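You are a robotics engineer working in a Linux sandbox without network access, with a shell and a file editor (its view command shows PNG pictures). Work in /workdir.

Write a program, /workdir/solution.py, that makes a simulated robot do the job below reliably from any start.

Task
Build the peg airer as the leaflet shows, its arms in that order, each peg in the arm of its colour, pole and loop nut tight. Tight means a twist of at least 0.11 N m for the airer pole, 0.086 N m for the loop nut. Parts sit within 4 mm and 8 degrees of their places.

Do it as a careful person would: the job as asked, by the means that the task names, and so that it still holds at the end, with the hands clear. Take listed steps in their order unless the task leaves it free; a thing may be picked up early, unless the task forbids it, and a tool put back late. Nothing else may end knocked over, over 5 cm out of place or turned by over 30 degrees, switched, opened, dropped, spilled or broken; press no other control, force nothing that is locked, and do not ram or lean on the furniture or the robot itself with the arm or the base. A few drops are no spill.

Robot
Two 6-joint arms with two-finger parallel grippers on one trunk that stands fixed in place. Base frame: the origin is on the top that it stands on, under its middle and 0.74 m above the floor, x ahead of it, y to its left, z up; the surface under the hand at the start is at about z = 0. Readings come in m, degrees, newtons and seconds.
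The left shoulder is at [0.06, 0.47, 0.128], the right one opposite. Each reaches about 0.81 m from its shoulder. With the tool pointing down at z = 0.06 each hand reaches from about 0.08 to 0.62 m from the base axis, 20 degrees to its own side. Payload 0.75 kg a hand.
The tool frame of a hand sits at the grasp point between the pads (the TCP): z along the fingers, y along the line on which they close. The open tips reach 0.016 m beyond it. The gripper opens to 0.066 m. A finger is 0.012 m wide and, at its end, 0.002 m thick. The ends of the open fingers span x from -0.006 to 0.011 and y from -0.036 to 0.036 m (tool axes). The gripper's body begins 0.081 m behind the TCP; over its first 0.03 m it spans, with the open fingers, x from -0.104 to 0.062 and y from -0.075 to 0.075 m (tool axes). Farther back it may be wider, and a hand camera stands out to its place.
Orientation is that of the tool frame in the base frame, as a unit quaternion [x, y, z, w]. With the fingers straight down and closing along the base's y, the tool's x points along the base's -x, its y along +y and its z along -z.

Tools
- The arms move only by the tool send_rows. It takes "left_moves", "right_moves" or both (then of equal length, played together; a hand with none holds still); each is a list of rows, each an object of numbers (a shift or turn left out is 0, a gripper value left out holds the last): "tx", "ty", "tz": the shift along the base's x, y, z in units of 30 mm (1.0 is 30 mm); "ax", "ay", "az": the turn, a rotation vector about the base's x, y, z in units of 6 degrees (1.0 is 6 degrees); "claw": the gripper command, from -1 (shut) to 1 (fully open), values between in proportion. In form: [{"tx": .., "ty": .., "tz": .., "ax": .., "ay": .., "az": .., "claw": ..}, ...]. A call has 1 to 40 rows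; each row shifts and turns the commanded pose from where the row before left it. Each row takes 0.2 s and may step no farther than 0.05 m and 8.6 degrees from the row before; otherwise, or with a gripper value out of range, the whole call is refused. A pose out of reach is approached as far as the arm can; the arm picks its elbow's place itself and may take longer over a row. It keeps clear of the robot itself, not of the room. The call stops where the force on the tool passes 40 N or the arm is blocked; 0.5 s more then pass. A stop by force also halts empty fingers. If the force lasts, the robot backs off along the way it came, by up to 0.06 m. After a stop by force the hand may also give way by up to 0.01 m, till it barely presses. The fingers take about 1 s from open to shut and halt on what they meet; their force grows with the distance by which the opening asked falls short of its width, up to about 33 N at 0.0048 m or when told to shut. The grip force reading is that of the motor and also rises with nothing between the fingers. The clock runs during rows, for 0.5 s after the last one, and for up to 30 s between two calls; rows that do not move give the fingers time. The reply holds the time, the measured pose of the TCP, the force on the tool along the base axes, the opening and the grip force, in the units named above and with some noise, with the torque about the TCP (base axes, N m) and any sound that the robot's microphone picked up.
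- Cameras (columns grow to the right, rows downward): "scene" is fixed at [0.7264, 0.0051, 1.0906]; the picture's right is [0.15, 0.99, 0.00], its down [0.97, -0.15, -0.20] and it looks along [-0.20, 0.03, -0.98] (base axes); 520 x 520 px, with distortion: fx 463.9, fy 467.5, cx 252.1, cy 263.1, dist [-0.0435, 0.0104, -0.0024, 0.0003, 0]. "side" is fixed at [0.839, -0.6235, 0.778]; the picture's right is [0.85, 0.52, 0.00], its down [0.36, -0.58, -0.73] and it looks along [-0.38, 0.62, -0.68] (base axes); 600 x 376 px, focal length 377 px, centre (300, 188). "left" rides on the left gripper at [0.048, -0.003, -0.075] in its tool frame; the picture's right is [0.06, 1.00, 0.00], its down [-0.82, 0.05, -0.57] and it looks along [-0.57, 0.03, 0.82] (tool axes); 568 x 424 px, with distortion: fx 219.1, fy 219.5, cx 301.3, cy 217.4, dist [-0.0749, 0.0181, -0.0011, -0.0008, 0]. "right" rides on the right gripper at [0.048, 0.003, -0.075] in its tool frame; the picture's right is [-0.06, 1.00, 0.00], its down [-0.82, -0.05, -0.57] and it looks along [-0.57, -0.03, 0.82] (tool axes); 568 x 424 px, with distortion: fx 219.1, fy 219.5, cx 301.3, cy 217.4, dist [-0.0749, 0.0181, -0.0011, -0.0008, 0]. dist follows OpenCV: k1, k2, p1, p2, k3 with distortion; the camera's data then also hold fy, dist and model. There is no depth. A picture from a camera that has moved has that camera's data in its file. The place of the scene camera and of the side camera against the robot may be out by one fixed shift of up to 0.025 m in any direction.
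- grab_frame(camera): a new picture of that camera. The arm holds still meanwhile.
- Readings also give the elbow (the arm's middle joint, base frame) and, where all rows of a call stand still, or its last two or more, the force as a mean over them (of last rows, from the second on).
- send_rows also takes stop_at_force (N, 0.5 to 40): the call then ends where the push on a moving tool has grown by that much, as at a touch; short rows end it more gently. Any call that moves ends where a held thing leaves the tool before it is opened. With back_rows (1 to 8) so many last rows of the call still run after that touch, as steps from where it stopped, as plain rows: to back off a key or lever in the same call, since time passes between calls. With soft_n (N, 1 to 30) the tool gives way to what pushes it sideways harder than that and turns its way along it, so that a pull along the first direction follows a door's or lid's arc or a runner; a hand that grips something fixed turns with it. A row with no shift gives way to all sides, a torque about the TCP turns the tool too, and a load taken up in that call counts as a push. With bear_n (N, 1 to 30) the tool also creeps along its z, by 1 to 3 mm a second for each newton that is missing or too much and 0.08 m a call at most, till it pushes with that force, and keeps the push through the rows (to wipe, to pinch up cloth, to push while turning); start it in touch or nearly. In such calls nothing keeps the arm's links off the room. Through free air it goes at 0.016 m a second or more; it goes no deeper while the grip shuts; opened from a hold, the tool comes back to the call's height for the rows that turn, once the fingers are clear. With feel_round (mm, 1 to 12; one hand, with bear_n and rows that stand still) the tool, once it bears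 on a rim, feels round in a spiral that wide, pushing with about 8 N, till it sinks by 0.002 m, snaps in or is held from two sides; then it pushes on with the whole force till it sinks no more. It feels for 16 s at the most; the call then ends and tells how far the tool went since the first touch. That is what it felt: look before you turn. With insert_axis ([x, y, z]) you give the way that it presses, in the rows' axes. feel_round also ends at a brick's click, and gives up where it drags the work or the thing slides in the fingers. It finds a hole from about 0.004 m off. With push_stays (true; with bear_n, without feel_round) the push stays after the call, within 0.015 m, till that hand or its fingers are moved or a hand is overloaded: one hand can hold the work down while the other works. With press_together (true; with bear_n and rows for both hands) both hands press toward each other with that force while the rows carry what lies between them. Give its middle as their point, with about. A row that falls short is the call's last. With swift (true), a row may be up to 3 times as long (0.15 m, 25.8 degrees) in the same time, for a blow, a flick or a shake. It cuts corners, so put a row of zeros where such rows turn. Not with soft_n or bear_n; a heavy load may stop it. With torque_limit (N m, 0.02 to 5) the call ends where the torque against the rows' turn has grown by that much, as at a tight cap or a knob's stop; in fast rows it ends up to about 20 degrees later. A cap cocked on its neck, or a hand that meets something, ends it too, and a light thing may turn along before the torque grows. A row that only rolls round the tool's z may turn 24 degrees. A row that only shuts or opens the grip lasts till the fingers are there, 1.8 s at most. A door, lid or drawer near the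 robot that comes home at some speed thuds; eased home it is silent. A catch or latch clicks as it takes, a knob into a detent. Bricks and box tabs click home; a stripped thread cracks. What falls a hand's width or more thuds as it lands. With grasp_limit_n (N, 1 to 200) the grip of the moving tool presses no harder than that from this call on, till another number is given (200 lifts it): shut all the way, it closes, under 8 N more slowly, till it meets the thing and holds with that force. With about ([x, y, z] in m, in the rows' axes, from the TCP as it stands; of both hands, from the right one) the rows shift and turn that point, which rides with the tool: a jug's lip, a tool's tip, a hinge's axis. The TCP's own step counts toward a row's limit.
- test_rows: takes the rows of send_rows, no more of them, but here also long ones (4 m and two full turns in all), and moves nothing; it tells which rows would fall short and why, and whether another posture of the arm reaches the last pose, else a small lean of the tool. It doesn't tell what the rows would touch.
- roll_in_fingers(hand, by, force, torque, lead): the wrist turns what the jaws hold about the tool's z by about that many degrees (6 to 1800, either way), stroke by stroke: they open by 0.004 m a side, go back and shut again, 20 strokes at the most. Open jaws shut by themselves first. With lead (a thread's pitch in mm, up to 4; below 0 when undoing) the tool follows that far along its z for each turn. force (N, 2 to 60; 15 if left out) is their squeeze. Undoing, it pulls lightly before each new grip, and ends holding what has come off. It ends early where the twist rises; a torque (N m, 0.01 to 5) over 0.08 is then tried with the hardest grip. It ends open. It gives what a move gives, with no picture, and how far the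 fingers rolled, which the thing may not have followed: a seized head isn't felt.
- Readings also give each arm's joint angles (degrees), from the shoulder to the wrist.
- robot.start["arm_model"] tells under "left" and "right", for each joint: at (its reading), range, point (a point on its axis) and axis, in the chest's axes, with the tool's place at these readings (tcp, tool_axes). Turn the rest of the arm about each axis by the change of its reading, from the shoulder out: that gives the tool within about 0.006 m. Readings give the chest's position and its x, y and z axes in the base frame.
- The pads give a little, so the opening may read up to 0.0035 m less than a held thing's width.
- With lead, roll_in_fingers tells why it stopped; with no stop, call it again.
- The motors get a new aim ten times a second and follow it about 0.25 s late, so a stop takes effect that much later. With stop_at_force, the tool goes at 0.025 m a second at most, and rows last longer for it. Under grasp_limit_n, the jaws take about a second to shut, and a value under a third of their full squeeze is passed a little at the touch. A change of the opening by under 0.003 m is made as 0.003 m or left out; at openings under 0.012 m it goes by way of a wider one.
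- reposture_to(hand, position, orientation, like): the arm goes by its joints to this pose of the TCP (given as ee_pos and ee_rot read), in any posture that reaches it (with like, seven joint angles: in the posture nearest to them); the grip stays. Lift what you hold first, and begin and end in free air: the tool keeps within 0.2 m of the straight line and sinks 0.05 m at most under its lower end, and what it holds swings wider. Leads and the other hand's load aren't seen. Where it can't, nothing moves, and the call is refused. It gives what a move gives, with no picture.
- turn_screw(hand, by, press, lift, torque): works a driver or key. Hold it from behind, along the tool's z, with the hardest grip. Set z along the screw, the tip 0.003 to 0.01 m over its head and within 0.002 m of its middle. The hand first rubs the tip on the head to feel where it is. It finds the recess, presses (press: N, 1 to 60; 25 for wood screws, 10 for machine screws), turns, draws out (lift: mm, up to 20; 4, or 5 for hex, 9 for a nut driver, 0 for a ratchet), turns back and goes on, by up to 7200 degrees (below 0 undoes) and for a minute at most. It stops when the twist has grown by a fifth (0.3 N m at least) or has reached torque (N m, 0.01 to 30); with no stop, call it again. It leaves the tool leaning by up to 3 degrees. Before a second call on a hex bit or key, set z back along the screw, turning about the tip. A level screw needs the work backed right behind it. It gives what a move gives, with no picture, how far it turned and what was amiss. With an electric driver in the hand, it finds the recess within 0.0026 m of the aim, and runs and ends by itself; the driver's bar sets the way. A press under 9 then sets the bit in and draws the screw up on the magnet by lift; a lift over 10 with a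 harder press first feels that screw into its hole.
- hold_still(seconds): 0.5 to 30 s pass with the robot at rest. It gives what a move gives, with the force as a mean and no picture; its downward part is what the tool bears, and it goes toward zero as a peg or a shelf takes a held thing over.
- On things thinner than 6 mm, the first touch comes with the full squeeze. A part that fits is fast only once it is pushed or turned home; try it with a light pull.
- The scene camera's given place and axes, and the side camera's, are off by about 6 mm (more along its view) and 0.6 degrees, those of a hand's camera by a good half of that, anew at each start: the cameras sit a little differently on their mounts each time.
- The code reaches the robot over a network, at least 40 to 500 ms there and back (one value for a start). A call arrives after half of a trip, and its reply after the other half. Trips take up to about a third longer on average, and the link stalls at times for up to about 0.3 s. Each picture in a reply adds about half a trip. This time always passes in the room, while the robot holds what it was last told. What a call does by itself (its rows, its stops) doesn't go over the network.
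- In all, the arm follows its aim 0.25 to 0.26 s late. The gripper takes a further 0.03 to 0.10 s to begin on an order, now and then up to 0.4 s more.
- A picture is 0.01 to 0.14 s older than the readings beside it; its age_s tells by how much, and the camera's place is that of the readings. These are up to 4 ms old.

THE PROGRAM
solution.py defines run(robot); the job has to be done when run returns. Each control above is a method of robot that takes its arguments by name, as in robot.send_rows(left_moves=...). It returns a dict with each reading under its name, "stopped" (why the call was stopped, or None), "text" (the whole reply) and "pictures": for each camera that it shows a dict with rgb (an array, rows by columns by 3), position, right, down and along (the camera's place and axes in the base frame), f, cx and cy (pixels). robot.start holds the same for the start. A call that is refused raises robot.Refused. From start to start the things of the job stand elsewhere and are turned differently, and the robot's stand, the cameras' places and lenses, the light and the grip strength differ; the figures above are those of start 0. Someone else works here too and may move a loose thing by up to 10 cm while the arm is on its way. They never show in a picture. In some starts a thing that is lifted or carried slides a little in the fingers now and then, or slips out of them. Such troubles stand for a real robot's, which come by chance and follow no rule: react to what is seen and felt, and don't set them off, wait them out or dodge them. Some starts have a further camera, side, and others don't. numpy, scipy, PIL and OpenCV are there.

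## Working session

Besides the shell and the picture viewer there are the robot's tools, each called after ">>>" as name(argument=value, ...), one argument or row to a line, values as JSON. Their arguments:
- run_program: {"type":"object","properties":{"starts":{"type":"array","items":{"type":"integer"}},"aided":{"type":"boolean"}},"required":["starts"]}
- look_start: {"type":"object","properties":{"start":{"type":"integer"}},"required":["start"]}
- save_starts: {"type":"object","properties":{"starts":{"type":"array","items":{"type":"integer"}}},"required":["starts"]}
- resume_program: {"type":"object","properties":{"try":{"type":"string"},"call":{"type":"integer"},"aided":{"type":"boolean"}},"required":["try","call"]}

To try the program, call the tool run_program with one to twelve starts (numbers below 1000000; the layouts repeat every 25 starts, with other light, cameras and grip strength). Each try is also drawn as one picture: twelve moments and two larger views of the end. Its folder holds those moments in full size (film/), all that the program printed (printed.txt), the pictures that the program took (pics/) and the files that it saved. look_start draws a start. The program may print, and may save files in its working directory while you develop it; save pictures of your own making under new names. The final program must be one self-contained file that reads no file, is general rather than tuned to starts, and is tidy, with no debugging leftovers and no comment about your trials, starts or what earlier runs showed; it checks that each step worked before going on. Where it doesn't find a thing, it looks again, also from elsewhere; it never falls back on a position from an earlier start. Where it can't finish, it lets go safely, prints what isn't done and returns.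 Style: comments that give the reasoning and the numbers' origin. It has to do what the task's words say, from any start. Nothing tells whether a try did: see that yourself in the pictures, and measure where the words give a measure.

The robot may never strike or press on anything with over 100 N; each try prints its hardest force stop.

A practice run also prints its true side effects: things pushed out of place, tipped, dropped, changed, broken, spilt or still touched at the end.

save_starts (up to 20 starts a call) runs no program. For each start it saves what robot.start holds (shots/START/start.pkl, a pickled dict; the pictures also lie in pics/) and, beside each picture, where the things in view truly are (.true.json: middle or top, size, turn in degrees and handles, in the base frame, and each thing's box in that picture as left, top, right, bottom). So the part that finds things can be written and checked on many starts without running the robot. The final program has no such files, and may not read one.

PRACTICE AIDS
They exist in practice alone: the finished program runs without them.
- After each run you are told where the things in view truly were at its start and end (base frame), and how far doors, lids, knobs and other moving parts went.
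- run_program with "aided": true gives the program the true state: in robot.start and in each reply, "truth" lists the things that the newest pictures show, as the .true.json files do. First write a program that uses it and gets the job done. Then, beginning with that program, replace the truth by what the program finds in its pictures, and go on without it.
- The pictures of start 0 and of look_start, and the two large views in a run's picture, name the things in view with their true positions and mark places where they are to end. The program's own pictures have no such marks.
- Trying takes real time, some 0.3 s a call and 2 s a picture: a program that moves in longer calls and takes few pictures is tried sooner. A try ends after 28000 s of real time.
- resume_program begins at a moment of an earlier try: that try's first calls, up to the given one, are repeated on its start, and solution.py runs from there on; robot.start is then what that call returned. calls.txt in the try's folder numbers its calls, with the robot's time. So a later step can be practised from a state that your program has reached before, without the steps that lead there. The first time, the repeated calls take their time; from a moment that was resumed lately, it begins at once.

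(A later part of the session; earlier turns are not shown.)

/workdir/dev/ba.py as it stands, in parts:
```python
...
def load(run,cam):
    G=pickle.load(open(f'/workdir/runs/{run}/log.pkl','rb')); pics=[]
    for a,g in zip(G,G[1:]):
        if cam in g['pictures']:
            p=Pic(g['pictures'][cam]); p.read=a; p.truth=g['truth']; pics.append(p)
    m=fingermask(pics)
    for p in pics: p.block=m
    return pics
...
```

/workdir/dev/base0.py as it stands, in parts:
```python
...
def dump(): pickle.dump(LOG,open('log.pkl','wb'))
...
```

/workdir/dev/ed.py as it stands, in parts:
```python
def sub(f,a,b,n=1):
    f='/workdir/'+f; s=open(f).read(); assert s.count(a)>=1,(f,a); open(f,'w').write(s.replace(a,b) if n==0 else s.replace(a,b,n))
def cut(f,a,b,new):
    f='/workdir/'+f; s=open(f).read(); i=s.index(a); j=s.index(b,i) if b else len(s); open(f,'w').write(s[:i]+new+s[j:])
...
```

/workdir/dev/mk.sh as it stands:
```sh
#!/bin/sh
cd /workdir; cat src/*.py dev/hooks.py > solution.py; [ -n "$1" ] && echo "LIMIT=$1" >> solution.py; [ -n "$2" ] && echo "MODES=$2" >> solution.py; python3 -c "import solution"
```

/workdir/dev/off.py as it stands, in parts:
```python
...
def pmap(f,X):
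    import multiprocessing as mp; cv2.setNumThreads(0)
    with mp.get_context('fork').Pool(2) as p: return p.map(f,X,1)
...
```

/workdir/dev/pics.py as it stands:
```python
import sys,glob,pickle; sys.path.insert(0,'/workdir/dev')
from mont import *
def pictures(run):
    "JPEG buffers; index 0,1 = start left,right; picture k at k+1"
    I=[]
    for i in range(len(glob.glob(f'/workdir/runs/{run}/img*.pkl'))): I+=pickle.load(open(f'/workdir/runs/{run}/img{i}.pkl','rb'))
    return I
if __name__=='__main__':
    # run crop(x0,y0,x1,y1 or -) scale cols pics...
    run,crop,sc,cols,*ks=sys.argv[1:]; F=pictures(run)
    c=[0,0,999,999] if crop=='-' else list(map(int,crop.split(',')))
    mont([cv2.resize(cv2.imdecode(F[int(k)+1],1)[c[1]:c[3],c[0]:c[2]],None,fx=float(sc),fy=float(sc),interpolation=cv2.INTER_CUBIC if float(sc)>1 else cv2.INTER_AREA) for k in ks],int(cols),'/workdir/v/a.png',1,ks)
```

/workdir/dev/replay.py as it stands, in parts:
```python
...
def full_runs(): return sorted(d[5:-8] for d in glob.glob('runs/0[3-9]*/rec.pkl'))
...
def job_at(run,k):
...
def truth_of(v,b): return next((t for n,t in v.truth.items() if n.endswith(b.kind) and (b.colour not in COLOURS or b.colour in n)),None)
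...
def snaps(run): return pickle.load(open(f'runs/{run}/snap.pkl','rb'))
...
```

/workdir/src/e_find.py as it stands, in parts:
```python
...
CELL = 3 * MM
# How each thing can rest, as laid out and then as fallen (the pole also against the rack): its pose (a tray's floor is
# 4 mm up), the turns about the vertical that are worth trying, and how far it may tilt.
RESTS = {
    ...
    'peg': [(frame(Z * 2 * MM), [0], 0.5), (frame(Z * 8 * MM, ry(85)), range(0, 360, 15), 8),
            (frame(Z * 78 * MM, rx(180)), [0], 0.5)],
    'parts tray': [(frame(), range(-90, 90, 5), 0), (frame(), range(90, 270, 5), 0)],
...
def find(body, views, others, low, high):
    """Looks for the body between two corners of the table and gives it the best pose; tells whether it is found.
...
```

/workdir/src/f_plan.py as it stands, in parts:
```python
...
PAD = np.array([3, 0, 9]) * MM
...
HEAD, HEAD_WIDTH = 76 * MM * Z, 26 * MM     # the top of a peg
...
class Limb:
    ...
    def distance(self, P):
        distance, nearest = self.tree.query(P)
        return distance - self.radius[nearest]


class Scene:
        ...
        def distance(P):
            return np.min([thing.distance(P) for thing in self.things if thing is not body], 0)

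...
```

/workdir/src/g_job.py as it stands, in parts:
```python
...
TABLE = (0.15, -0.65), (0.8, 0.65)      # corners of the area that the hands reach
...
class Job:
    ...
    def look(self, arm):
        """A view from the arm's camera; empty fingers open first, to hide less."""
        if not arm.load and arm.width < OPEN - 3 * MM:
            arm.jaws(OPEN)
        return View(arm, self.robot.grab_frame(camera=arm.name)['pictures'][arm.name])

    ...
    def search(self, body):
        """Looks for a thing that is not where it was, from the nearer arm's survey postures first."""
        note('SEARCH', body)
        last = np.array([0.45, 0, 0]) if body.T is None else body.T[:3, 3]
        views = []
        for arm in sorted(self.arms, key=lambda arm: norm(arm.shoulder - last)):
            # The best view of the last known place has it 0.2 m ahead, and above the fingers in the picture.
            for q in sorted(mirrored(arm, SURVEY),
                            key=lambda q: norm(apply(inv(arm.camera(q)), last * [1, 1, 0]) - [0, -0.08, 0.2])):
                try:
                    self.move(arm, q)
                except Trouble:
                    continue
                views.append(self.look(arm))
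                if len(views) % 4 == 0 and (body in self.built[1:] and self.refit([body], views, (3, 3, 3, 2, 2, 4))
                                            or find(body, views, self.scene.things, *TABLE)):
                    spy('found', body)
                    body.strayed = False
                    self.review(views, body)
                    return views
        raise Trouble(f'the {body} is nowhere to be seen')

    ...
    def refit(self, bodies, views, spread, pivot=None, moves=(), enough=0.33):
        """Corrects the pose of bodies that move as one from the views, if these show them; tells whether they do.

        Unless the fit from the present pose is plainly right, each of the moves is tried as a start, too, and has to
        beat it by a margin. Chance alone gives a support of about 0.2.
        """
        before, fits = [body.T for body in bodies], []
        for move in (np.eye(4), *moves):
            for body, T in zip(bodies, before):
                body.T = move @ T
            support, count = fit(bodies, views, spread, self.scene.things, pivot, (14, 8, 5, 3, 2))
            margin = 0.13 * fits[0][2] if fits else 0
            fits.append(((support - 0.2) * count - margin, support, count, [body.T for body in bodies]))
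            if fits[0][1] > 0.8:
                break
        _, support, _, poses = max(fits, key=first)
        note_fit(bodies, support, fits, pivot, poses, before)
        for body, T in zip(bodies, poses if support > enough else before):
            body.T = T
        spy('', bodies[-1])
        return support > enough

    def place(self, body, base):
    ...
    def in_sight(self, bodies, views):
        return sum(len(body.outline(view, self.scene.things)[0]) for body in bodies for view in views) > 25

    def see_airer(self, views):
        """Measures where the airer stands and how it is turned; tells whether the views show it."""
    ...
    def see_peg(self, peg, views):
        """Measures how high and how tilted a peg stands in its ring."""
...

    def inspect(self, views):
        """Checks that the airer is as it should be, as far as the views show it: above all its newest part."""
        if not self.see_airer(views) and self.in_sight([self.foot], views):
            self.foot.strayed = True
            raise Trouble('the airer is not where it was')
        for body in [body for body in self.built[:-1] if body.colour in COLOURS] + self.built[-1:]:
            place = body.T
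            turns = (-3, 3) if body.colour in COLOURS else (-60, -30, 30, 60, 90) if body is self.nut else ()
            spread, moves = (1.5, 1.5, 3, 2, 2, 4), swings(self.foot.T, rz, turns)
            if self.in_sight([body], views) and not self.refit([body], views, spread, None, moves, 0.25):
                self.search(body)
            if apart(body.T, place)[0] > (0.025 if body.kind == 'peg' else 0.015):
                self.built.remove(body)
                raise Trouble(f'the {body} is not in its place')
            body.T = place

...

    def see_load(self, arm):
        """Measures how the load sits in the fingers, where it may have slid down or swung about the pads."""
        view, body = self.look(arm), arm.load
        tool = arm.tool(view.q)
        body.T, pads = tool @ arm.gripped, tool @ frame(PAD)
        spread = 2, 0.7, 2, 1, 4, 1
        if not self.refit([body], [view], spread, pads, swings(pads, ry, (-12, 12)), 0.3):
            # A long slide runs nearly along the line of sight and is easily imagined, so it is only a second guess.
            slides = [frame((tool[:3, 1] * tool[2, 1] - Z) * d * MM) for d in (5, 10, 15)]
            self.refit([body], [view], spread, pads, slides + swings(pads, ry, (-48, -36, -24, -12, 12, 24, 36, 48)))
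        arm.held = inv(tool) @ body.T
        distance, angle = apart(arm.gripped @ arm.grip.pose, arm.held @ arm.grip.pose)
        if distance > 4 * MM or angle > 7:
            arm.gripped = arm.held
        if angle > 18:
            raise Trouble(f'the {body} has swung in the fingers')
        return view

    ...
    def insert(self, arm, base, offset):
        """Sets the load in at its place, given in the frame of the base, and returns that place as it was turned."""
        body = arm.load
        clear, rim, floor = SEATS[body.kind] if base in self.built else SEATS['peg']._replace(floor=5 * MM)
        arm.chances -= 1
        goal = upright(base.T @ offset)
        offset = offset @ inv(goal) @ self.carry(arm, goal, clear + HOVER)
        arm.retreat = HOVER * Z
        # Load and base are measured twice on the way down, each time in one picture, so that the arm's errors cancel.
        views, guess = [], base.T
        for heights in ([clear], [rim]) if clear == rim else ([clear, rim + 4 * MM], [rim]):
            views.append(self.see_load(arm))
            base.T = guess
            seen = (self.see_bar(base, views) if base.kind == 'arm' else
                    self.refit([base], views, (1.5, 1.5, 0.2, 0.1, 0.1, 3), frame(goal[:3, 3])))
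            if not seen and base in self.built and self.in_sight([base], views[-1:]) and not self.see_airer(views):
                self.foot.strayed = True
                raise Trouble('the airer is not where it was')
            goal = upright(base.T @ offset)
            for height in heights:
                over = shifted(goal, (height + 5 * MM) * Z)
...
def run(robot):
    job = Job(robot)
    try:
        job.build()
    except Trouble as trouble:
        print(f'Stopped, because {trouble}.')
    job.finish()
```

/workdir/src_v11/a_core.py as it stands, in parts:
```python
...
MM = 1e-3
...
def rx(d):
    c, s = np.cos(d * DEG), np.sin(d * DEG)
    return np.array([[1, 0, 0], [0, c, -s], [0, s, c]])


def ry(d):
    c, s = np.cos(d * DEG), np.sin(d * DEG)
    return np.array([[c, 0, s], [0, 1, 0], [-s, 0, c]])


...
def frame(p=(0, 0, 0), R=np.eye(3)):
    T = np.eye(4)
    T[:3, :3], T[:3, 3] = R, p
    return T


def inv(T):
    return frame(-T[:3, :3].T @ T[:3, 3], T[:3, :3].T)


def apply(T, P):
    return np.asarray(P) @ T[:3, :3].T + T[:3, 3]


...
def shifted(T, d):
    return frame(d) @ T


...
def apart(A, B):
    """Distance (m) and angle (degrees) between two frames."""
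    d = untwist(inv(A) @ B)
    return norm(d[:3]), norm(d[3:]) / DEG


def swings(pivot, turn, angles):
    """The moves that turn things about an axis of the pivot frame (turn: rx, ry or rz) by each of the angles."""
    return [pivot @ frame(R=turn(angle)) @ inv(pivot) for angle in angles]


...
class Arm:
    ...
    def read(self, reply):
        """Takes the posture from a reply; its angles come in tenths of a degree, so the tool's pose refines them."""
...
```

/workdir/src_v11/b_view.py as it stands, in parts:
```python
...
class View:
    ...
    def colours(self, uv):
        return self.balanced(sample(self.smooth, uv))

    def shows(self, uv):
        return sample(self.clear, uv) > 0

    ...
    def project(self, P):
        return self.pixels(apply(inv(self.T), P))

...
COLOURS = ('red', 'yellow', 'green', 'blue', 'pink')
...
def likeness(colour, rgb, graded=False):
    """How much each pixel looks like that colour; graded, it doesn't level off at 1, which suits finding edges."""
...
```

View /workdir/v/a.png

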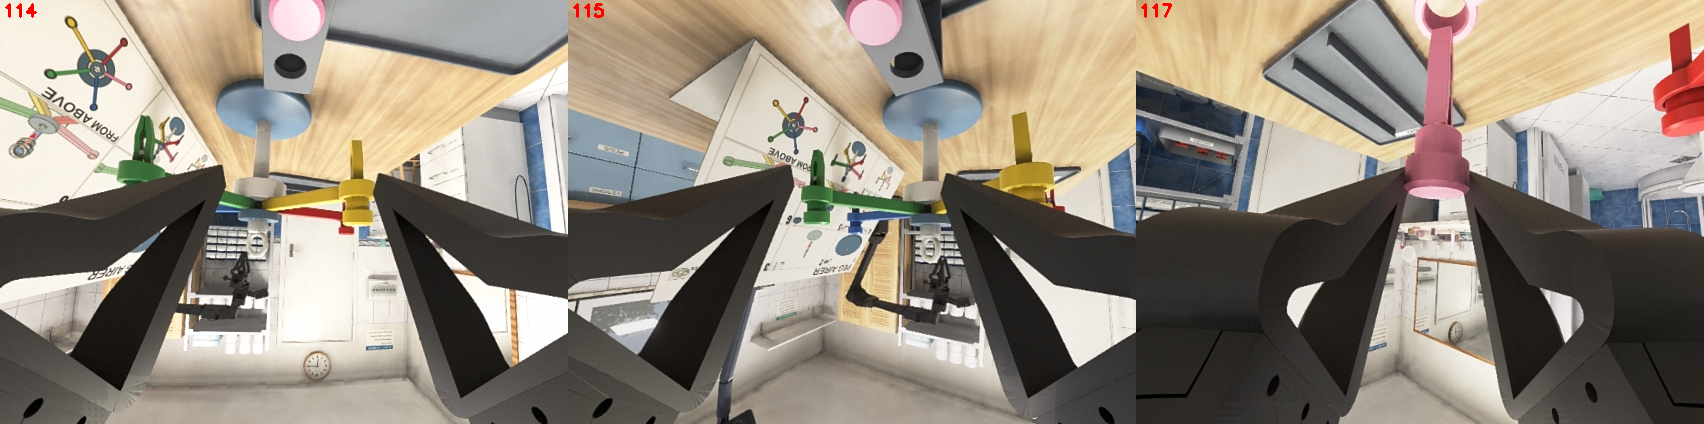

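```bash
cd /workdir; cat > /tmp/t48.py <<'E'
import pickle,numpy as np
def choose(R,j,alts,ms,gate=.8,mc=.13):
    f=R[j]; sc=lambda r:(r[2]-.2)*r[3]
    if f[2]>gate: return f
    b=max([R[j+a] for a in alts if 0<=j+a<len(R)],key=sc)
    return b if b[2]>f[2]+ms and sc(b)>sc(f)+mc*f[3] else f
O=pickle.load(open('/tmp/sw2.pkl','rb'))
for kind in ('arm','pole','hub','disc','nut'):
  L=[o for o in O if o['kind']==kind and abs(o['e'][1]-o['e'][2])<4 and abs(o['e'][0][2])<4]
  for alts in ((-1,1),(-3,-2,-1,1,2,3)):
    for ms in (.08,.13):
      print(kind,len(alts),ms,'false',[(o['n'],o['by']) for o in L if abs(choose(o['R'],3,alts,ms)[1])>5],'caught',[round(np.mean([abs(choose(o['R'],j,alts,ms)[1])<5 for o in L]),2).item() for j in (0,1,2,4,5,6)])
O=pickle.load(open('/tmp/sw.pkl','rb'))
for n in (1,2,3):
    L=[o for o in O if o['n']==n and abs(o['true'])<6 and not(o['run']=='050_start600' and 95<o['k']<140)]
    for alts in ((-1,1),(-3,-2,-1,1,2,3),(-4,-3,-2,-1,1,2,3,4)):
      for ms in (.08,.13):
        print('peg',n,len(alts),ms,'false',sum(abs(choose(o['R'],6,alts,ms)[1])>5 for o in L),'caught',[round(np.mean([abs(choose(o['R'],j,alts,ms)[1])<5 for o in L]),2).item() for j in (3,4,5,7,8,9)])
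print([(o['run'][9:],o['k'],o['n'],o['by'],round(o['true']),o['R'][6,1:3].round(2).tolist(),round(choose(o['R'],6,(-3,-2,-1,1,2,3),.13)[1])) for o in O if abs(o['true'])>=6])
E
python3 /tmp/t48.py
```

```text
arm 2 0.08 false [] caught [0.0, 0.17, 0.76, 0.84, 0.01, 0.0]
arm 2 0.13 false [] caught [0.0, 0.16, 0.55, 0.84, 0.0, 0.0]
arm 6 0.08 false [] caught [0.99, 0.93, 0.75, 0.84, 0.97, 0.97]
arm 6 0.13 false [] caught [0.99, 0.84, 0.55, 0.84, 0.97, 0.97]
pole 2 0.08 false [] caught [0.0, 1.0, 1.0, 1.0, 0.99, 0.17]
pole 2 0.13 false [] caught [0.0, 1.0, 1.0, 1.0, 0.99, 0.17]
pole 6 0.08 false [] caught [1.0, 1.0, 1.0, 1.0, 1.0, 1.0]
pole 6 0.13 false [] caught [1.0, 1.0, 1.0, 1.0, 1.0, 1.0]
hub 2 0.08 false [] caught [0.17, 1.0, 1.0, 1.0, 1.0, 0.82]
hub 2 0.13 false [] caught [0.17, 1.0, 1.0, 1.0, 1.0, 0.82]
hub 6 0.08 false [] caught [1.0, 1.0, 1.0, 1.0, 1.0, 1.0]
hub 6 0.13 false [] caught [1.0, 1.0, 1.0, 1.0, 1.0, 1.0]
disc 2 0.08 false [] caught [0.0, 0.0, 0.88, 0.88, 0.15, 0.0]
disc 2 0.13 false [] caught [0.0, 0.0, 0.85, 0.83, 0.15, 0.0]
disc 6 0.08 false [] caught [0.94, 0.92, 0.82, 0.88, 0.97, 0.97]
disc 6 0.13 false [] caught [0.94, 0.92, 0.8, 0.83, 0.97, 0.97]
nut 2 0.08 false [(1, 'insert')] caught [0.0, 0.09, 0.64, 0.19, 0.0, 0.0]
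nut 2 0.13 false [(1, 'insert')] caught [0.0, 0.09, 0.39, 0.18, 0.0, 0.0]
nut 6 0.08 false [(1, 'insert')] caught [0.91, 0.76, 0.6, 0.19, 0.64, 0.67]
nut 6 0.13 false [(1, 'insert')] caught [0.88, 0.73, 0.39, 0.18, 0.64, 0.67]
peg 1 2 0.08 false 0 caught [0.0, 0.02, 0.52, 0.77, 0.11, 0.0]
peg 1 2 0.13 false 0 caught [0.0, 0.02, 0.48, 0.69, 0.11, 0.0]
peg 1 6 0.08 false 0 caught [0.82, 0.72, 0.51, 0.72, 0.89, 0.92]
peg 1 6 0.13 false 0 caught [0.78, 0.67, 0.48, 0.65, 0.83, 0.91]
peg 1 8 0.08 false 0 caught [0.81, 0.72, 0.51, 0.72, 0.88, 0.89]
peg 1 8 0.13 false 0 caught [0.77, 0.67, 0.48, 0.65, 0.82, 0.88]
peg 2 2 0.08 false 3 caught [0.0, 0.02, 0.58, 0.78, 0.09, 0.0]
peg 2 2 0.13 false 3 caught [0.0, 0.02, 0.5, 0.75, 0.09, 0.0]
peg 2 6 0.08 false 3 caught [0.71, 0.55, 0.56, 0.74, 0.89, 0.89]
peg 2 6 0.13 false 3 caught [0.61, 0.5, 0.5, 0.71, 0.86, 0.88]
peg 2 8 0.08 false 3 caught [0.69, 0.55, 0.56, 0.74, 0.84, 0.85]
peg 2 8 0.13 false 3 caught [0.59, 0.5, 0.5, 0.71, 0.82, 0.83]
peg 3 2 0.08 false 0 caught [0.0, 0.01, 0.73, 0.92, 0.05, 0.0]
peg 3 2 0.13 false 0 caught [0.0, 0.01, 0.6, 0.91, 0.05, 0.0]
peg 3 6 0.08 false 2 caught [0.68, 0.7, 0.68, 0.92, 0.95, 0.96]
peg 3 6 0.13 false 0 caught [0.62, 0.62, 0.57, 0.9, 0.95, 0.95]
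peg 3 8 0.08 false 2 caught [0.68, 0.7, 0.68, 0.87, 0.94, 0.96]
peg 3 8 0.13 false 0 caught [0.62, 0.62, 0.57, 0.86, 0.94, 0.95]
[('418', 92, 2, 'insert', 8, [1.65, 0.38], 2), ('511', 90, 1, 'insert', 7, [-1.01, 0.7], -1), ('511', 106, 2, 'insert', 6, [1.03, 0.71], 1), ('523', 123, 3, 'insert', 8, [2.43, 0.48], 2), ('9', 30, 1, 'put_down', 21, [-1.33, 0.72], -1), ('600', 96, 3, 'insert', 8, [2.47, 0.66], 2), ('600', 97, 4, 'insert', 17, [-0.83, 0.58], -1), ('600', 99, 6, 'insert', 38, [1.55, 0.51], 2), ('600', 100, 7, 'insert', 72, [1.4, 0.53], 1), ('600', 127, 1, 'insert', 86, [-2.37, 0.44], -2), ('600', 128, 2, 'insert', 93, [-0.93, 0.53], -1), ('600', 129, 3, 'insert', 106, [4.36, 0.52], 4), ('600', 143, 3, 'insert', -12, [0.07, 0.39], 0), ('602', 95, 1, 'put_down', 92, [0.36, 0.88], 0), ('603', 118, 2, 'insert', -13, [-4.91, 0.58], -5), ('609', 30, 1, 'put_down', 23, [0.26, 0.72], 0), ('611', 118, 1, 'insert', 6, [0.35, 0.65], 0)]
```

```bash
cd /workdir; cp -r src src_v12; cat > /tmp/t49.py <<'E'
exec(open('/workdir/dev/replay.py').read())
note=note_fit=lambda *a:0
def coloured(self, views, others):
    shares = []
    P = apply(self.T, np.linspace(5*MM*Z, HEAD, 15))
    for view in views:
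        rays = np.linspace(P, view.T[:3, 3], 80)
        uv = view.project(P)
        free = view.shows(uv) & np.all([other.distance(rays).min(0) > 0 for other in others if other is not self], 0)
        shares += list(likeness(self.colour, view.colours(uv))[free])
    return (np.mean(shares) if shares else 1),len(shares)
def one(run):
    S=snaps(run); out=[]
    for k,s in enumerate(S,1):
        if 'white nut' not in s['built'] or s['load'] or s['by'][0]=='peek': continue
        J,v=job_at(run,k); J.see_airer([v]); T0={p:p.T for p in J.pegs}
        for p in J.pegs:
            t=truth_of(v,p); tb=truth_of(v,J.mates[p])
            there=p in J.built and not (run=='050_start600' and p.colour=='yellow')
            place=p.T if p in J.built else shifted(J.place(p,J.foot),11*MM*Z); p.T=place
            if J.in_sight([p],[v]):
                sup=[]; globals()['note_fit']=lambda b,s,*a:sup.append(s)
                ok=J.refit([p],[v],(1.5,1.5,3,2,2,4),None,swings(J.foot.T,rz,(-3,3)),.25); c=coloured(p,[v],J.scene.things)
                bT=J.mates[p].T; ok2=J.see_peg(p,[v]); c2=coloured(p,[v],J.scene.things); J.mates[p].T=bT
                out.append((run[9:],k,s['by'][0],p.colour,there,sup[0],*c,ok2*sup[-1],*c2,t and t['tilt']))
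            p.T=T0[p]
    return out
O=sum(pmap(one,[r for r in full_runs() if r[:3] in ('050',)]),[]); pickle.dump(O,open('/tmp/col.pkl','wb')); print(len(O))
E
sh dev/mk.sh 3200; time python3 /tmp/t49.py; python3 - <<'E'
import pickle,numpy as np
O=pickle.load(open('/tmp/col.pkl','rb'))
for there in (True,False):
    L=[o for o in O if o[4]==there]; print(there,len(L),'accepted now',sum(o[5]>.25 for o in L),sum(o[8]>.33 for o in L))
    print(' inspect',np.histogram([o[6] for o in L if o[5]>.25 and o[7]>=3],np.linspace(0,1,11))[0],'few',sum(o[5]>.25 and o[7]<3 for o in L))
    print(' seepeg ',np.histogram([o[9] for o in L if o[8]>.33 and o[10]>=3],np.linspace(0,1,11))[0],'few',sum(o[8]>.33 and o[10]<3 for o in L))
print([tuple(round(x,2) if isinstance(x,float) or isinstance(x,np.floating) else x for x in o) for o in O if o[4] and o[5]>.25 and o[6]<.5][:30])
E
```

```text
Still running in the background as job /tmp/bash_jobs.1000/a8149bc27751 (pid 11198).
```

```bash
cat /tmp/bash_jobs.1000/a8149bc27751/stdout
```

```text
1148
True 875 accepted now 873 858
 inspect [  4   1   3  13  25  44  47  59  83 585] few 9
 seepeg  [  4   1   4   7  27  37  51  59  75 583] few 10
False 273 accepted now 73 144
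 inspect [20 14 10  7  4  7  7  1  0  0] few 3
 seepeg  [40 29 32 14  9  2  7  3  1  0] few 7
[('600', 161, 'search', 'blue', True, np.float64(0.59), np.float32(0.42), 12, np.float64(0.65), np.float32(0.71), 12, 8), ('600', 164, 'search', 'blue', True, np.float64(0.7), np.float32(0.4), 11, np.float64(0.62), np.float32(0.46), 11, 8), ('600', 166, 'hover', 'blue', True, np.float64(0.31), np.float32(0.45), 8, np.float64(0.0), np.float32(0.36), 10, 8), ('600', 168, 'search', 'blue', True, np.float64(0.54), np.float32(0.46), 12, np.float64(0.68), np.float32(0.58), 11, 8), ('600', 171, 'search', 'blue', True, np.float64(0.69), np.float32(0.34), 11, np.float64(0.55), np.float32(0.45), 11, 8), ('600', 179, 'search', 'blue', True, np.float64(0.61), np.float32(0.36), 12, np.float64(0.7), np.float32(0.72), 12, 8), ('600', 182, 'search', 'blue', True, np.float64(0.74), np.float32(0.4), 11, np.float64(0.6), np.float32(0.45), 11, 8), ('600', 186, 'search', 'blue', True, np.float64(0.65), np.float32(0.43), 12, np.float64(0.79), np.float32(0.75), 12, 7), ('600', 189, 'search', 'blue', True, np.float64(0.81), np.float32(0.44), 11, np.float64(0.64), np.float32(0.46), 11, 7), ('600', 201, 'search', 'blue', True, np.float64(0.5), np.float32(0.41), 11, np.float64(0.77), np.float32(0.71), 12, 3), ('600', 204, 'search', 'blue', True, np.float64(0.48), np.float32(0.4), 11, np.float64(0.84), np.float32(0.43), 12, 3), ('600', 211, 'search', 'blue', True, np.float64(0.55), np.float32(0.32), 11, np.float64(0.84), np.float32(0.41), 12, 3), ('601', 131, 'hover', 'pink', True, np.float64(0.73), np.float32(0.34), 5, np.float64(0.53), np.float32(0.3), 6, 1), ('601', 134, 'press_pair', 'pink', True, np.float64(0.61), np.float32(0.21), 6, np.float64(0.45), np.float32(0.25), 7, 1), ('601', 137, 'hover', 'red',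 True, np.float64(0.92), np.float32(0.48), 12, np.float64(0.93), np.float32(0.48), 12, 0), ('601', 140, 'press_pair', 'red', True, np.float64(0.93), np.float32(0.43), 12, np.float64(0.93), np.float32(0.43), 12, 0), ('602', 128, 'hover', 'red', True, np.float64(0.93), np.float32(0.5), 12, np.float64(0.92), np.float32(0.51), 12, 0), ('602', 131, 'press_pair', 'red', True, np.float64(0.92), np.float32(0.45), 12, np.float64(0.92), np.float32(0.46), 12, 0), ('602', 137, 'press_pair', 'red', True, np.float64(0.92), np.float32(0.46), 12, np.float64(0.92), np.float32(0.46), 12, 0), ('603', 121, 'hover', 'blue', True, np.float64(0.86), np.float32(0.0), 6, np.float64(0.86), np.float32(0.05), 6, 1), ('603', 127, 'hover', 'red', True, np.float64(0.61), np.float32(0.38), 12, np.float64(0.61), np.float32(0.37), 12, 0), ('603', 128, 'hover', 'green', True, np.float64(0.85), np.float32(0.31), 8, np.float64(0.83), np.float32(0.3), 8, 0), ('603', 129, 'press_pair', 'green', True, np.float64(0.86), np.float32(0.33), 7, np.float64(0.86), np.float32(0.3), 8, 0), ('603', 130, 'press_pair', 'red', True, np.float64(0.61), np.float32(0.44), 12, np.float64(0.57), np.float32(0.45), 12, 0), ('603', 136, 'press_pair', 'red', True, np.float64(0.81), np.float32(0.49), 12, np.float64(0.79), np.float32(0.49), 12, 0), ('603', 140, 'check_all', 'blue', True, np.float64(0.64), np.float32(0.45), 11, np.float64(0.61), np.float32(0.41), 11, 2), ('603', 142, 'hover', 'green', True, np.float64(0.84), np.float32(0.27), 8, np.float64(0.82), np.float32(0.27), 8, 0), ('603', 143, 'hover', 'blue', True, np.float64(0.58), np.float32(0.41), 10, np.float64(0.65), np.float32(0.42), 10, 2), ('603', 147, 'hover', 'blue', True, np.float64(0.89), np.float32(0.34), 12, np.float64(0.93), np.float32(0.33), 12, 2), ('606', 125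, 'hover', 'blue', True, np.float64(0.81), np.float32(0.38), 8, np.float64(0.84), np.float32(0.44), 9, 1)]
```

```bash
cd /workdir; grep -n "yellow peg\|TROUBLE\|SEARCH" runs/050_start600/log.txt | awk -F'p' '{print}' | sed -n '28,75p' | cut -c1-170; python3 - <<'E'
import pickle,numpy as np
O=pickle.load(open('/tmp/col.pkl','rb'))
for there in (True,False):
    L=[o for o in O if o[4]==there]
    print(' inspect sup',np.histogram([o[5] for o in L],np.linspace(0,1,11))[0])
    print(' mount   sup',np.histogram([o[5] for o in L if o[2]=='mount'],np.linspace(0,1,11))[0])
    print(' sup+col',np.histogram([(o[5]+o[6])/2 for o in L],np.linspace(0,1,11))[0])
E
```

```text
340:1516 c818 p125 direct yellow peg 5.78 24 (0.008, False) 1 False
341:1539 c821 p126 refit yellow peg 0.49  50 [-3.3 -1.6 0. -0. 0. 0. ] | err [-23.8, -24.7, -33.3] tilt 0/81
343:1549 c828 p126 grip yellow peg 25.3
344:1559 c832 p127 refit yellow peg 0.44 [17, 15, -8] 65 [-4.7 0. -3.8 0.2 -1.9 -0.1] | err [37.6, -9.0, -29.1] tilt 2/82
346:1564 c835 p128 refit yellow peg 0.6 [16, 20, 9] 43 [ 0.5 0.4 0.4 0. -12.8 -0. ] | err [43.2, -10.2, -28.9] tilt 13/83
350:1580 c850 p129 refit yellow peg 0.49 [18, 5, 13] 56 [ 0.2 -0.3 -0.5 1.3 4.2 -0.3] | err [31.4, -9.3, -39.3] tilt 6/98
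359:1588 c855 p130 refit yellow peg 0.58 [19, -16, 21] 54 [-6.2 4.4 0.1 2.7 -1.9 3.1] | err [122.7, 9.7, 122.4] tilt 3/83
381:1638 c885 p135 refit yellow peg 0.0 [-11, -18, -11] 48 [-0. 0.01 -0.02 -0.01 0. -0. ] | err [129.4, 6.9, 122.4] tilt 0/83
382:1638 c885 p135 SEARCH yellow peg
383:1664 c894 p139 refit yellow peg 0.36  108 [-1.7 -2.4 0.1 0.8 -1.1 0. ] | err [127.1, 4.0, 122.5] tilt 1/83 | err [127.1, 4.0, 122.5] tilt 1/83
482:1916 c1038 p159 press pink peg yellow peg [inf 3. inf 3.2] [25, 25]
486:1928 c1041 p160 refit yellow peg 0.33 [8, -1, -5, -15, -3, -2, -13, -23, -20, -22, -20] 59 [-0.1 0.1 -6.3 -0.6 -1.6 0. ] | err [127.4, 11.1, 111.3] tilt 0/83
487:1928 c1041 p160 TROUBLE the yellow peg is not where it was
488:1928 c1041 p160 SEARCH slate foot | err [-0.8, -2.7, 0.0] tilt 0/0
499:1946 c1049 p164 refit yellow peg 0.37 [17, 14, 1] 99 [-0.3 -0.5 -0.4 1.8 -1.8 0. ] | err [124.6, 8.8, 122.1] tilt 3/83
503:1946 c1049 p164 press pink peg yellow peg [inf 3. inf 3.2] [25, 25]
507:1966 c1051 p165 refit yellow peg 0.62 [-13, -19, -23, 17, -10, -17, -21, -24, -22, -18, -15] 59 [12. 0.1 14.2 -0.2 23.4 -0. ] | err [125.2, 15.2, 126.9] tilt 23/83
515:1997 c1068 p166 TROUBLE the fingers missed the yellow peg
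516:2006 c1074 p166 press pink peg yellow peg [inf 3. inf 3.3] [25, 25]
520:2014 c1078 p167 refit yellow peg 0.21 [-12, -20, -21, -8, -9, -17, -21, -23, -22, -19, -13] 58 [10.7 1.3 19.1 -3.2 19.8 -0.5] | err [127.0, 10.1, 111.4] tilt 0/83
521:2014 c1078 p167 TROUBLE the yellow peg is not where it was
522:2014 c1078 p167 SEARCH slate foot | err [-0.9, -2.7, 0.0] tilt 0/0
533:2030 c1086 p171 refit yellow peg 0.41 [21, 14, -1] 92 [-0.1 -0.6 -0.7 2.1 -1.8 0. ] | err [124.5, 8.7, 121.7] tilt 3/83
537:2030 c1086 p171 press pink peg yellow peg [inf 3.1 inf 3.3] [25, 25]
541:2054 c1089 p172 refit yellow peg 0.76 [29, 22, -11, -6, -9, -12, -6, -4, -19, -14, -14] 46 [-0.2 0.1 -5.8 -1.2 5.2 -0. ] | err [126.7, 8.1, 106.2] tilt 5/83
549:2085 c1108 p173 grip yellow peg 29.5
570:2119 c1128 p175 refit yellow peg 0.71 [29, 21, 4, -5, -7, -1, 3, -15, -21, -18, -14] 51 [-0.2 0.1 -6.2 -3.4 6.7 0. ] | err [126.0, 10.0, 105.9] tilt 8/83
571:2119 c1128 p175 home? yellow peg -6.35 7.56
573:2119 c1130 p177 press blue peg yellow peg [3.2 inf 6.3 5.7] [35, 25]
577:2130 c1133 p178 refit yellow peg 0.21 [1, -16, -16, -10, -9, -15, -8, -21, -25, -24, -22] 65 [ 0. 0.1 -5.1 -0.7 -0.4 -0. ] | err [125.6, 12.7, 111.5] tilt 0/83
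578:2130 c1133 p178 TROUBLE the yellow peg is not where it was
579:2130 c1133 p178 SEARCH slate foot | err [-1.0, -2.8, 0.0] tilt 0/0
590:2148 c1141 p182 refit yellow peg 0.42 [21, 12, -3] 93 [-0.4 -0.1 -1.1 0.8 -2.5 -0. ] | err [123.3, 10.7, 121.3] tilt 3/83
594:2148 c1141 p182 press blue peg yellow peg [3.2 inf 6.3 5.7] [35, 25]
598:2165 c1143 p183 refit yellow peg 0.67 [-10, -22, -18, 20, -9, -13, -22, -22, -22, -17, -14] 57 [11.9 0.1 13.9 -0.2 22.9 -0. ] | err [124.2, 17.0, 126.6] tilt 23/83
606:2197 c1160 p184 TROUBLE the fingers missed the yellow peg
607:2206 c1166 p184 press blue peg yellow peg [3.3 inf 6.1 5.9] [25, 25]
611:2218 c1170 p185 refit yellow peg 0.17 [-10, -20, -22, -12, -10, -16, -20, -22, -23, -17, -15] 57 [ 6.9 6.6 23.5 -6. 16.3 44.8] | err [125.5, 11.9, 111.4] tilt 0/83
612:2218 c1170 p185 TROUBLE the yellow peg is not where it was
613:2218 c1170 p185 SEARCH slate foot | err [-0.8, -2.6, 0.0] tilt 0/0
624:2234 c1178 p189 refit yellow peg 0.44 [25, 15, -2] 97 [-1. 0.1 -2.1 0.7 -2. 0. ] | err [122.9, 11.2, 120.4] tilt 2/83
628:2234 c1178 p189 press blue peg yellow peg [3.5 inf 6.2 5.7] [25, 25]
632:2256 c1181 p190 refit yellow peg 0.88 [31, 23, -12, -6, -18, 40, -3, -3, -13, -17, -10] 47 [ -2.7 10.5 11.2 -20.3 9.3 87.9] | err [119.9, 9.4, 124.2] tilt 20/83
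640:2282 c1193 p191 TROUBLE the fingers missed the yellow peg
641:2290 c1199 p191 press blue peg yellow peg [3.8 inf 6.5 5.9] [15, 25]
645:2301 c1203 p192 refit yellow peg 0.78 [30, 23, -12, -5, -18, -14, -1, -8, -18, -18, -11] 46 [-0.1 0.1 -5.7 -1.7 6. -0. ] | err [125.5, 9.9, 106.2] tilt 6/83
653:2333 c1221 p193 grip yellow peg 29.4
671:2363 c1239 p195 refit yellow peg 0.67 [25, 22, -10, -5, -11, -7, -3, -6, -20, -17, -16] 49 [-0.1 0.1 -5.7 -2.4 6.6 -0. ] | err [124.5, 11.2, 106.3] tilt 7/83
 inspect sup [  1   1   1   4   8  41  75 166 389 189]
 mount   sup [ 0  0  0  0  1  1  5 18 51 26]
 sup+col [  0   1   1   1  16  37  50 116 250 403]
 inspect sup [133  48  29  13  16  12   3   7  12   0]
 mount   sup [27 21  4  3  6  1  0  0  0  0]
 sup+col [75 59 69 34 16  9  5  6  0  0]
```

```bash
cd /workdir; python3 - <<'E'
import glob,re,pickle,numpy as np
R=[]
for f in sorted(glob.glob('runs/0[45]*/log.txt')):
    try: S=pickle.load(open(f[:-7]+'snap.pkl','rb'))
    except Exception: continue
    seen=set()
    for l in open(f):
        m=re.match(r'\d+ c\d+ p(\d+) refit (\w+ \w+) (\S+) .*?(\d+) \[',l)
        if m and int(m[1])<=len(S):
            s=S[int(m[1])-1]
            if s['by'][0] in ('check_all','search') and m[2] in s['built'] and (m[1],m[2]) not in seen and not ('600' in f and m[2]=='yellow peg'):
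                seen.add((m[1],m[2])); R.append((f[5:-8],m[1],m[2],s['by'][0],float(m[3])))
for kind in ('peg','arm','nut','disc','hub','pole'):
  for by in ('check_all','search'):
    L=[r for r in R if r[2].endswith(kind) and r[3]==by]
    print(kind,by,np.histogram([r[4] for r in L],np.linspace(0,1,11))[0],[r[:3]+r[4:] for r in L if r[4]<.52][:8])
E
```

```text
peg check_all [ 35   0   0   0   1   8  15  35 188 141] [('040_start157', '163', 'green peg', 0.0), ('040_start161', '158', 'green peg', 0.0), ('041_start129', '151', 'green peg', 0.0), ('041_start130', '153', 'green peg', 0.0), ('041_start137', '136', 'green peg', 0.0), ('041_start140', '134', 'green peg', 0.0), ('041_start141', '135', 'pink peg', 0.0), ('041_start147', '144', 'pink peg', 0.0)]
peg search [ 0  0  0  0  0  4  5  7 28 21] []
arm check_all [  0   0   0   0   0   0   6  30 172 272] []
arm search [ 0  0  0  0  0  0  0  0 29 42] []
nut check_all [0 0 0 0 0 0 0 0 0 0] []
nut search [1 5 0 0 0 0 0 0 0 0] [('040_start160', '95', 'white nut', 0.1), ('043_start309', '89', 'white nut', 0.04), ('043_start313', '86', 'white nut', 0.15), ('043_start313', '90', 'white nut', 0.15), ('043_start313', '94', 'white nut', 0.15), ('043_start313', '98', 'white nut', 0.13)]
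disc check_all [0 0 0 0 0 0 0 0 0 0] []
disc search [0 0 0 0 0 0 0 0 0 0] []
hub check_all [0 0 0 0 0 0 0 0 0 0] []
hub search [0 0 0 0 0 0 0 0 0 0] []
pole check_all [0 0 0 0 0 0 0 0 0 0] []
pole search [0 0 0 0 0 0 0 0 1 1] []
```

```bash
cd /workdir; cat > /tmp/e1.py <<'E'
exec(open('/workdir/dev/ed.py').read())
cut(G,"    def see_load(self, arm):","        arm.held = inv(tool) @ body.T\n        distance, angle = apart(arm.gripped",'''    def see_load(self, arm, turns=(-48, -36, -24, -12, 12, 24, 36, 48)):
        """Measures how the load sits in the fingers, where it may have slid down or swung about the pads."""
        view, body = self.look(arm), arm.load
        tool = arm.tool(view.q)
        body.T, pads = tool @ arm.gripped, tool @ frame(PAD)
        spread = 2, 0.7, 2, 1, 4, 1
        support = self.refit([body], [view], spread, pads, enough=0.3)
        if turns and support < 0.8:
            # Both run nearly along the line of sight and are easily imagined. So a wide swing has to fit clearly
            # better, and a long slide is only tried where the load is not seen at all.
            slides = [] if support else [frame((tool[:3, 1] * tool[2, 1] - Z) * d * MM) for d in (5, 10, 15)]
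            self.refit([body], [view], spread, pads, slides + swings(pads, ry, turns), max(support + 0.11, 0.33))
''')
sub(G,'''        """Corrects the pose of bodies that move as one from the views, if these show them; tells whether they do.
''','''        """Corrects the pose of bodies that move as one, and returns the support; 0 if the views do not show them.
''')
sub(G,"        return support > enough\n","        return support if support > enough else 0\n")
sub(G,"            views.append(self.see_load(arm))\n","            views.append(self.see_load(arm, turns=()) if views else self.see_load(arm))\n")
sub(G,"""        # Load and base are measured twice on the way down, each time in one picture, so that the arm's errors cancel.
""","""        # Load and base are measured twice on the way down, each time in one picture, so that the arm's errors cancel.
        # The second time they overlap, which could pass for a swing.
""")
sub(G,"""                if len(views) % 4 == 0 and (body in self.built[1:] and self.refit([body], views, (3, 3, 3, 2, 2, 4))
                                            or find(body, views, self.scene.things, *TABLE)):
""","""                if len(views) % 4:
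                    continue
                in_place = body in self.built[1:] and self.still_there(body, views, (3, 3, 3, 2, 2, 4), 0.33)
                if in_place or find(body, views, self.scene.things, *TABLE):
""")
sub(G,"""            turns = (-3, 3) if body.colour in COLOURS else (-60, -30, 30, 60, 90) if body is self.nut else ()
            spread, moves = (1.5, 1.5, 3, 2, 2, 4), swings(self.foot.T, rz, turns)
            if self.in_sight([body], views) and not self.refit([body], views, spread, None, moves, 0.25):
""","""            if self.in_sight([body], views) and not self.still_there(body, views, (1.5, 1.5, 3, 2, 2, 4), 0.25):
""")
sub(G,"    def inspect(self, views):",'''    def still_there(self, body, views, spread, enough):
        """Whether the views show a built part about where it was."""
        turns = (-3, 3) if body.colour in COLOURS else (-60, -30, 30, 60, 90) if body is self.nut else ()
        if body.kind == 'peg' and len(views) > 1:
            enough = 0.47   # an empty ring alone matches about 0.4 of a peg's outline
        return self.refit([body], views, spread, None, swings(self.foot.T, rz, turns), enough)

    def inspect(self, views):''')
sub(E,"""            (frame(Z * 78 * MM, rx(180)), [0], 0.5)],""","""            (frame(Z * 78 * MM, rx(180)), [0], 0.5), (frame(Z * 82 * MM, ry(85)), range(0, 360, 15), 8)],""")
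sub(E,"""# How each thing can rest, as laid out and then as fallen (the pole also against the rack): its pose (a tray's floor is
# 4 mm up), the turns about the vertical that are worth trying, and how far it may tilt.""","""# How each thing can rest, as laid out and then as fallen (the pole also against the rack, a peg on top of it): its pose
# (a tray's floor is 4 mm up), the turns about the vertical that are worth trying, and how far it may tilt.""")
E
cat dev/ed.py; python3 /tmp/e1.py; sh dev/mk.sh 3200; grep -n "def see_load" -A24 src/g_job.py; grep -n "SEARCH\|TROUBLE\|found" runs/050_start600/log.txt | head -14; grep -n "refit(\|see_airer(\|see_bar(\|see_peg(" src/*.py | cut -c1-150
```

```text
def sub(f,a,b,n=1):
    f='/workdir/'+f; s=open(f).read(); assert s.count(a)>=1,(f,a); open(f,'w').write(s.replace(a,b) if n==0 else s.replace(a,b,n))
def cut(f,a,b,new):
    f='/workdir/'+f; s=open(f).read(); i=s.index(a); j=s.index(b,i) if b else len(s); open(f,'w').write(s[:i]+new+s[j:])
A,B,C,D,E,F,G=['src/'+n+'.py' for n in ('a_core','b_view','c_calib','d_shapes','e_find','f_plan','g_job')]
import textwrap,re
def _at(f,start,k=0):
    L=open('/workdir/'+f).read().split('\n'); I=[i for i,l in enumerate(L) if l.strip().startswith(start)]
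    assert I,(f,start); i=I[k]; return L,i,' '*(len(L[i])-len(L[i].lstrip()))
def com(f,start,text,k=0):
    L,i,p=_at(f,start,k); L[i:i]=sum([textwrap.wrap(t,120,initial_indent=p+'# ',subsequent_indent=p+'# ') for t in text.split('\n')],[]); open('/workdir/'+f,'w').write('\n'.join(L))
def doc(f,start,text,k=0):
    L,i,p=_at(f,start,k); p+='    '
    if L[i+1].strip().startswith('"""'):
        j=i+1
        while not (L[j].rstrip().endswith('"""') and (j>i+1 or len(L[j].strip())>3)): j+=1
        del L[i+1:j+1]
        if not L[i+1]: del L[i+1]
    W=[]
    for t in ('"""'+text).split('\n'): W+=textwrap.wrap(t,120,initial_indent=p,subsequent_indent=p)+['']
    W=[W[0]+'"""'] if len(W)==2 else W[:-1]+[p+'"""']
    L[i+1:i+1]=W+['']*start.startswith('class'); open('/workdir/'+f,'w').write('\n'.join(L))
353:    def see_load(self, arm, turns=(-48, -36, -24, -12, 12, 24, 36, 48)):
354-        """Measures how the load sits in the fingers, where it may have slid down or swung about the pads."""
355-        view, body = self.look(arm), arm.load
356-        tool = arm.tool(view.q)
357-        body.T, pads = tool @ arm.gripped, tool @ frame(PAD)
358-        spread = 2, 0.7, 2, 1, 4, 1
359-        support = self.refit([body], [view], spread, pads, enough=0.3)
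360-        if turns and support < 0.8:
361-            # Both run nearly along the line of sight and are easily imagined. So a wide swing has to fit clearly
362-            # better, and a long slide is only tried where the load is not seen at all.
363-            slides = [] if support else [frame((tool[:3, 1] * tool[2, 1] - Z) * d * MM) for d in (5, 10, 15)]
364-            self.refit([body], [view], spread, pads, slides + swings(pads, ry, turns), max(support + 0.11, 0.33))
365-        arm.held = inv(tool) @ body.T
366-        distance, angle = apart(arm.gripped @ arm.grip.pose, arm.held @ arm.grip.pose)
367-        if distance > 4 * MM or angle > 7:
368-            arm.gripped = arm.held
369-        if angle > 18:
370-            raise Trouble(f'the {body} has swung in the fingers')
371-        return view
372-
373-    def carry(self, arm, goal, rise):
374-        """Brings the load to that height over the handiest of the goal's look-alike turns, and returns that one."""
375-        body = arm.load
376-        goals = [goal @ frame(R=rz(turn)) for turn in range(0, 360, PERIOD[body.kind])]
377-        tools = [shifted(T, 6 * MM * Z) @ inv(arm.held) for T in goals]
320:1259 c734 p96 TROUBLE the yellow peg did not go in
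325:1272 c738 p97 TROUBLE the left arm cannot follow a line
337:1319 c764 p101 SEARCH yellow peg
338:1516 c818 p125 TROUBLE the yellow peg is nowhere to be seen
382:1638 c885 p135 SEARCH yellow peg
487:1928 c1041 p160 TROUBLE the yellow peg is not where it was
488:1928 c1041 p160 SEARCH slate foot | err [-0.8, -2.7, 0.0] tilt 0/0
515:1997 c1068 p166 TROUBLE the fingers missed the yellow peg
521:2014 c1078 p167 TROUBLE the yellow peg is not where it was
522:2014 c1078 p167 SEARCH slate foot | err [-0.9, -2.7, 0.0] tilt 0/0
578:2130 c1133 p178 TROUBLE the yellow peg is not where it was
579:2130 c1133 p178 SEARCH slate foot | err [-1.0, -2.8, 0.0] tilt 0/0
606:2197 c1160 p184 TROUBLE the fingers missed the yellow peg
612:2218 c1170 p185 TROUBLE the yellow peg is not where it was
src/g_job.py:155:                if not self.refit([body], views, (3, 3, 0.5, 0.3, 0.3, 2), enough=0.4):
src/g_job.py:167:    def refit(self, bodies, views, spread, pivot=None, moves=(), enough=0.33):
src/g_job.py:201:    def see_airer(self, views):
src/g_job.py:216:        seen = self.refit(core + bars, views, (3, 3, 0, 0, 0, 4 * (self.hub in core)), None, moves)
src/g_job.py:220:    def see_bar(self, bar, views):
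src/g_job.py:223:        seen = self.refit([bar], views, (2, 3, 1.5, 0.5, 0.5, 2), bar.T @ frame(RING * X),
src/g_job.py:229:    def see_peg(self, peg, views):
src/g_job.py:232:        if not self.see_bar(bar, views):
src/g_job.py:239:        return self.refit([peg], views, (0.4, 0.4, 3, 4, 4, 0), ring, [frame(Z * up * MM) for up in (5, 11)] + caught)
src/g_job.py:246:        return self.refit([body], views, spread, None, swings(self.foot.T, rz, turns), enough)
src/g_job.py:250:        if not self.see_airer(views) and self.in_sight([self.foot], views):
src/g_job.py:273:        self.see_airer(views)
src/g_job.py:274:        seen = (self.see_peg(body, views) if body.kind == 'peg' else
src/g_job.py:275:                self.refit([body], views, (2, 2, 0.5, 0.3, 0.3, 8), body.T @ GRIPS[body.kind][0].pose))
src/g_job.py:296:        if not self.refit([body], views, spread, frame((body.T @ way.grip.pose)[:3, 3]), enough=enough):
src/g_job.py:329:        self.refit([body], [self.look(taker)], (3, 3, 3, 1.5, 1.5, 1.5), body.T @ way.grip.pose)
src/g_job.py:359:        support = self.refit([body], [view], spread, pads, enough=0.3)
src/g_job.py:364:            self.refit([body], [view], spread, pads, slides + swings(pads, ry, turns), max(support + 0.11, 0.33))
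src/g_job.py:483:            seen = (self.see_bar(base, views) if base.kind == 'arm' else
src/g_job.py:484:                    self.refit([base], views, (1.5, 1.5, 0.2, 0.1, 0.1, 3), frame(goal[:3, 3])))
src/g_job.py:485:            if not seen and base in self.built and self.in_sight([base], views[-1:]) and not self.see_airer(views):
src/g_job.py:504:            self.see_bar(base, [view])
src/g_job.py:598:            if not self.refit([foot], [self.look(arm)], (4, 4, 0, 0, 0, 0), enough=0.5):
src/g_job.py:793:        self.see_airer(views)
src/g_job.py:794:        if self.in_sight([peg], views) and self.see_peg(peg, views):
src/g_job.py:828:            if self.refit([bar], views, (1, 2, 1, 0.5, 0.5, 4), place, swings(place, rz, (-3, 3))):
```

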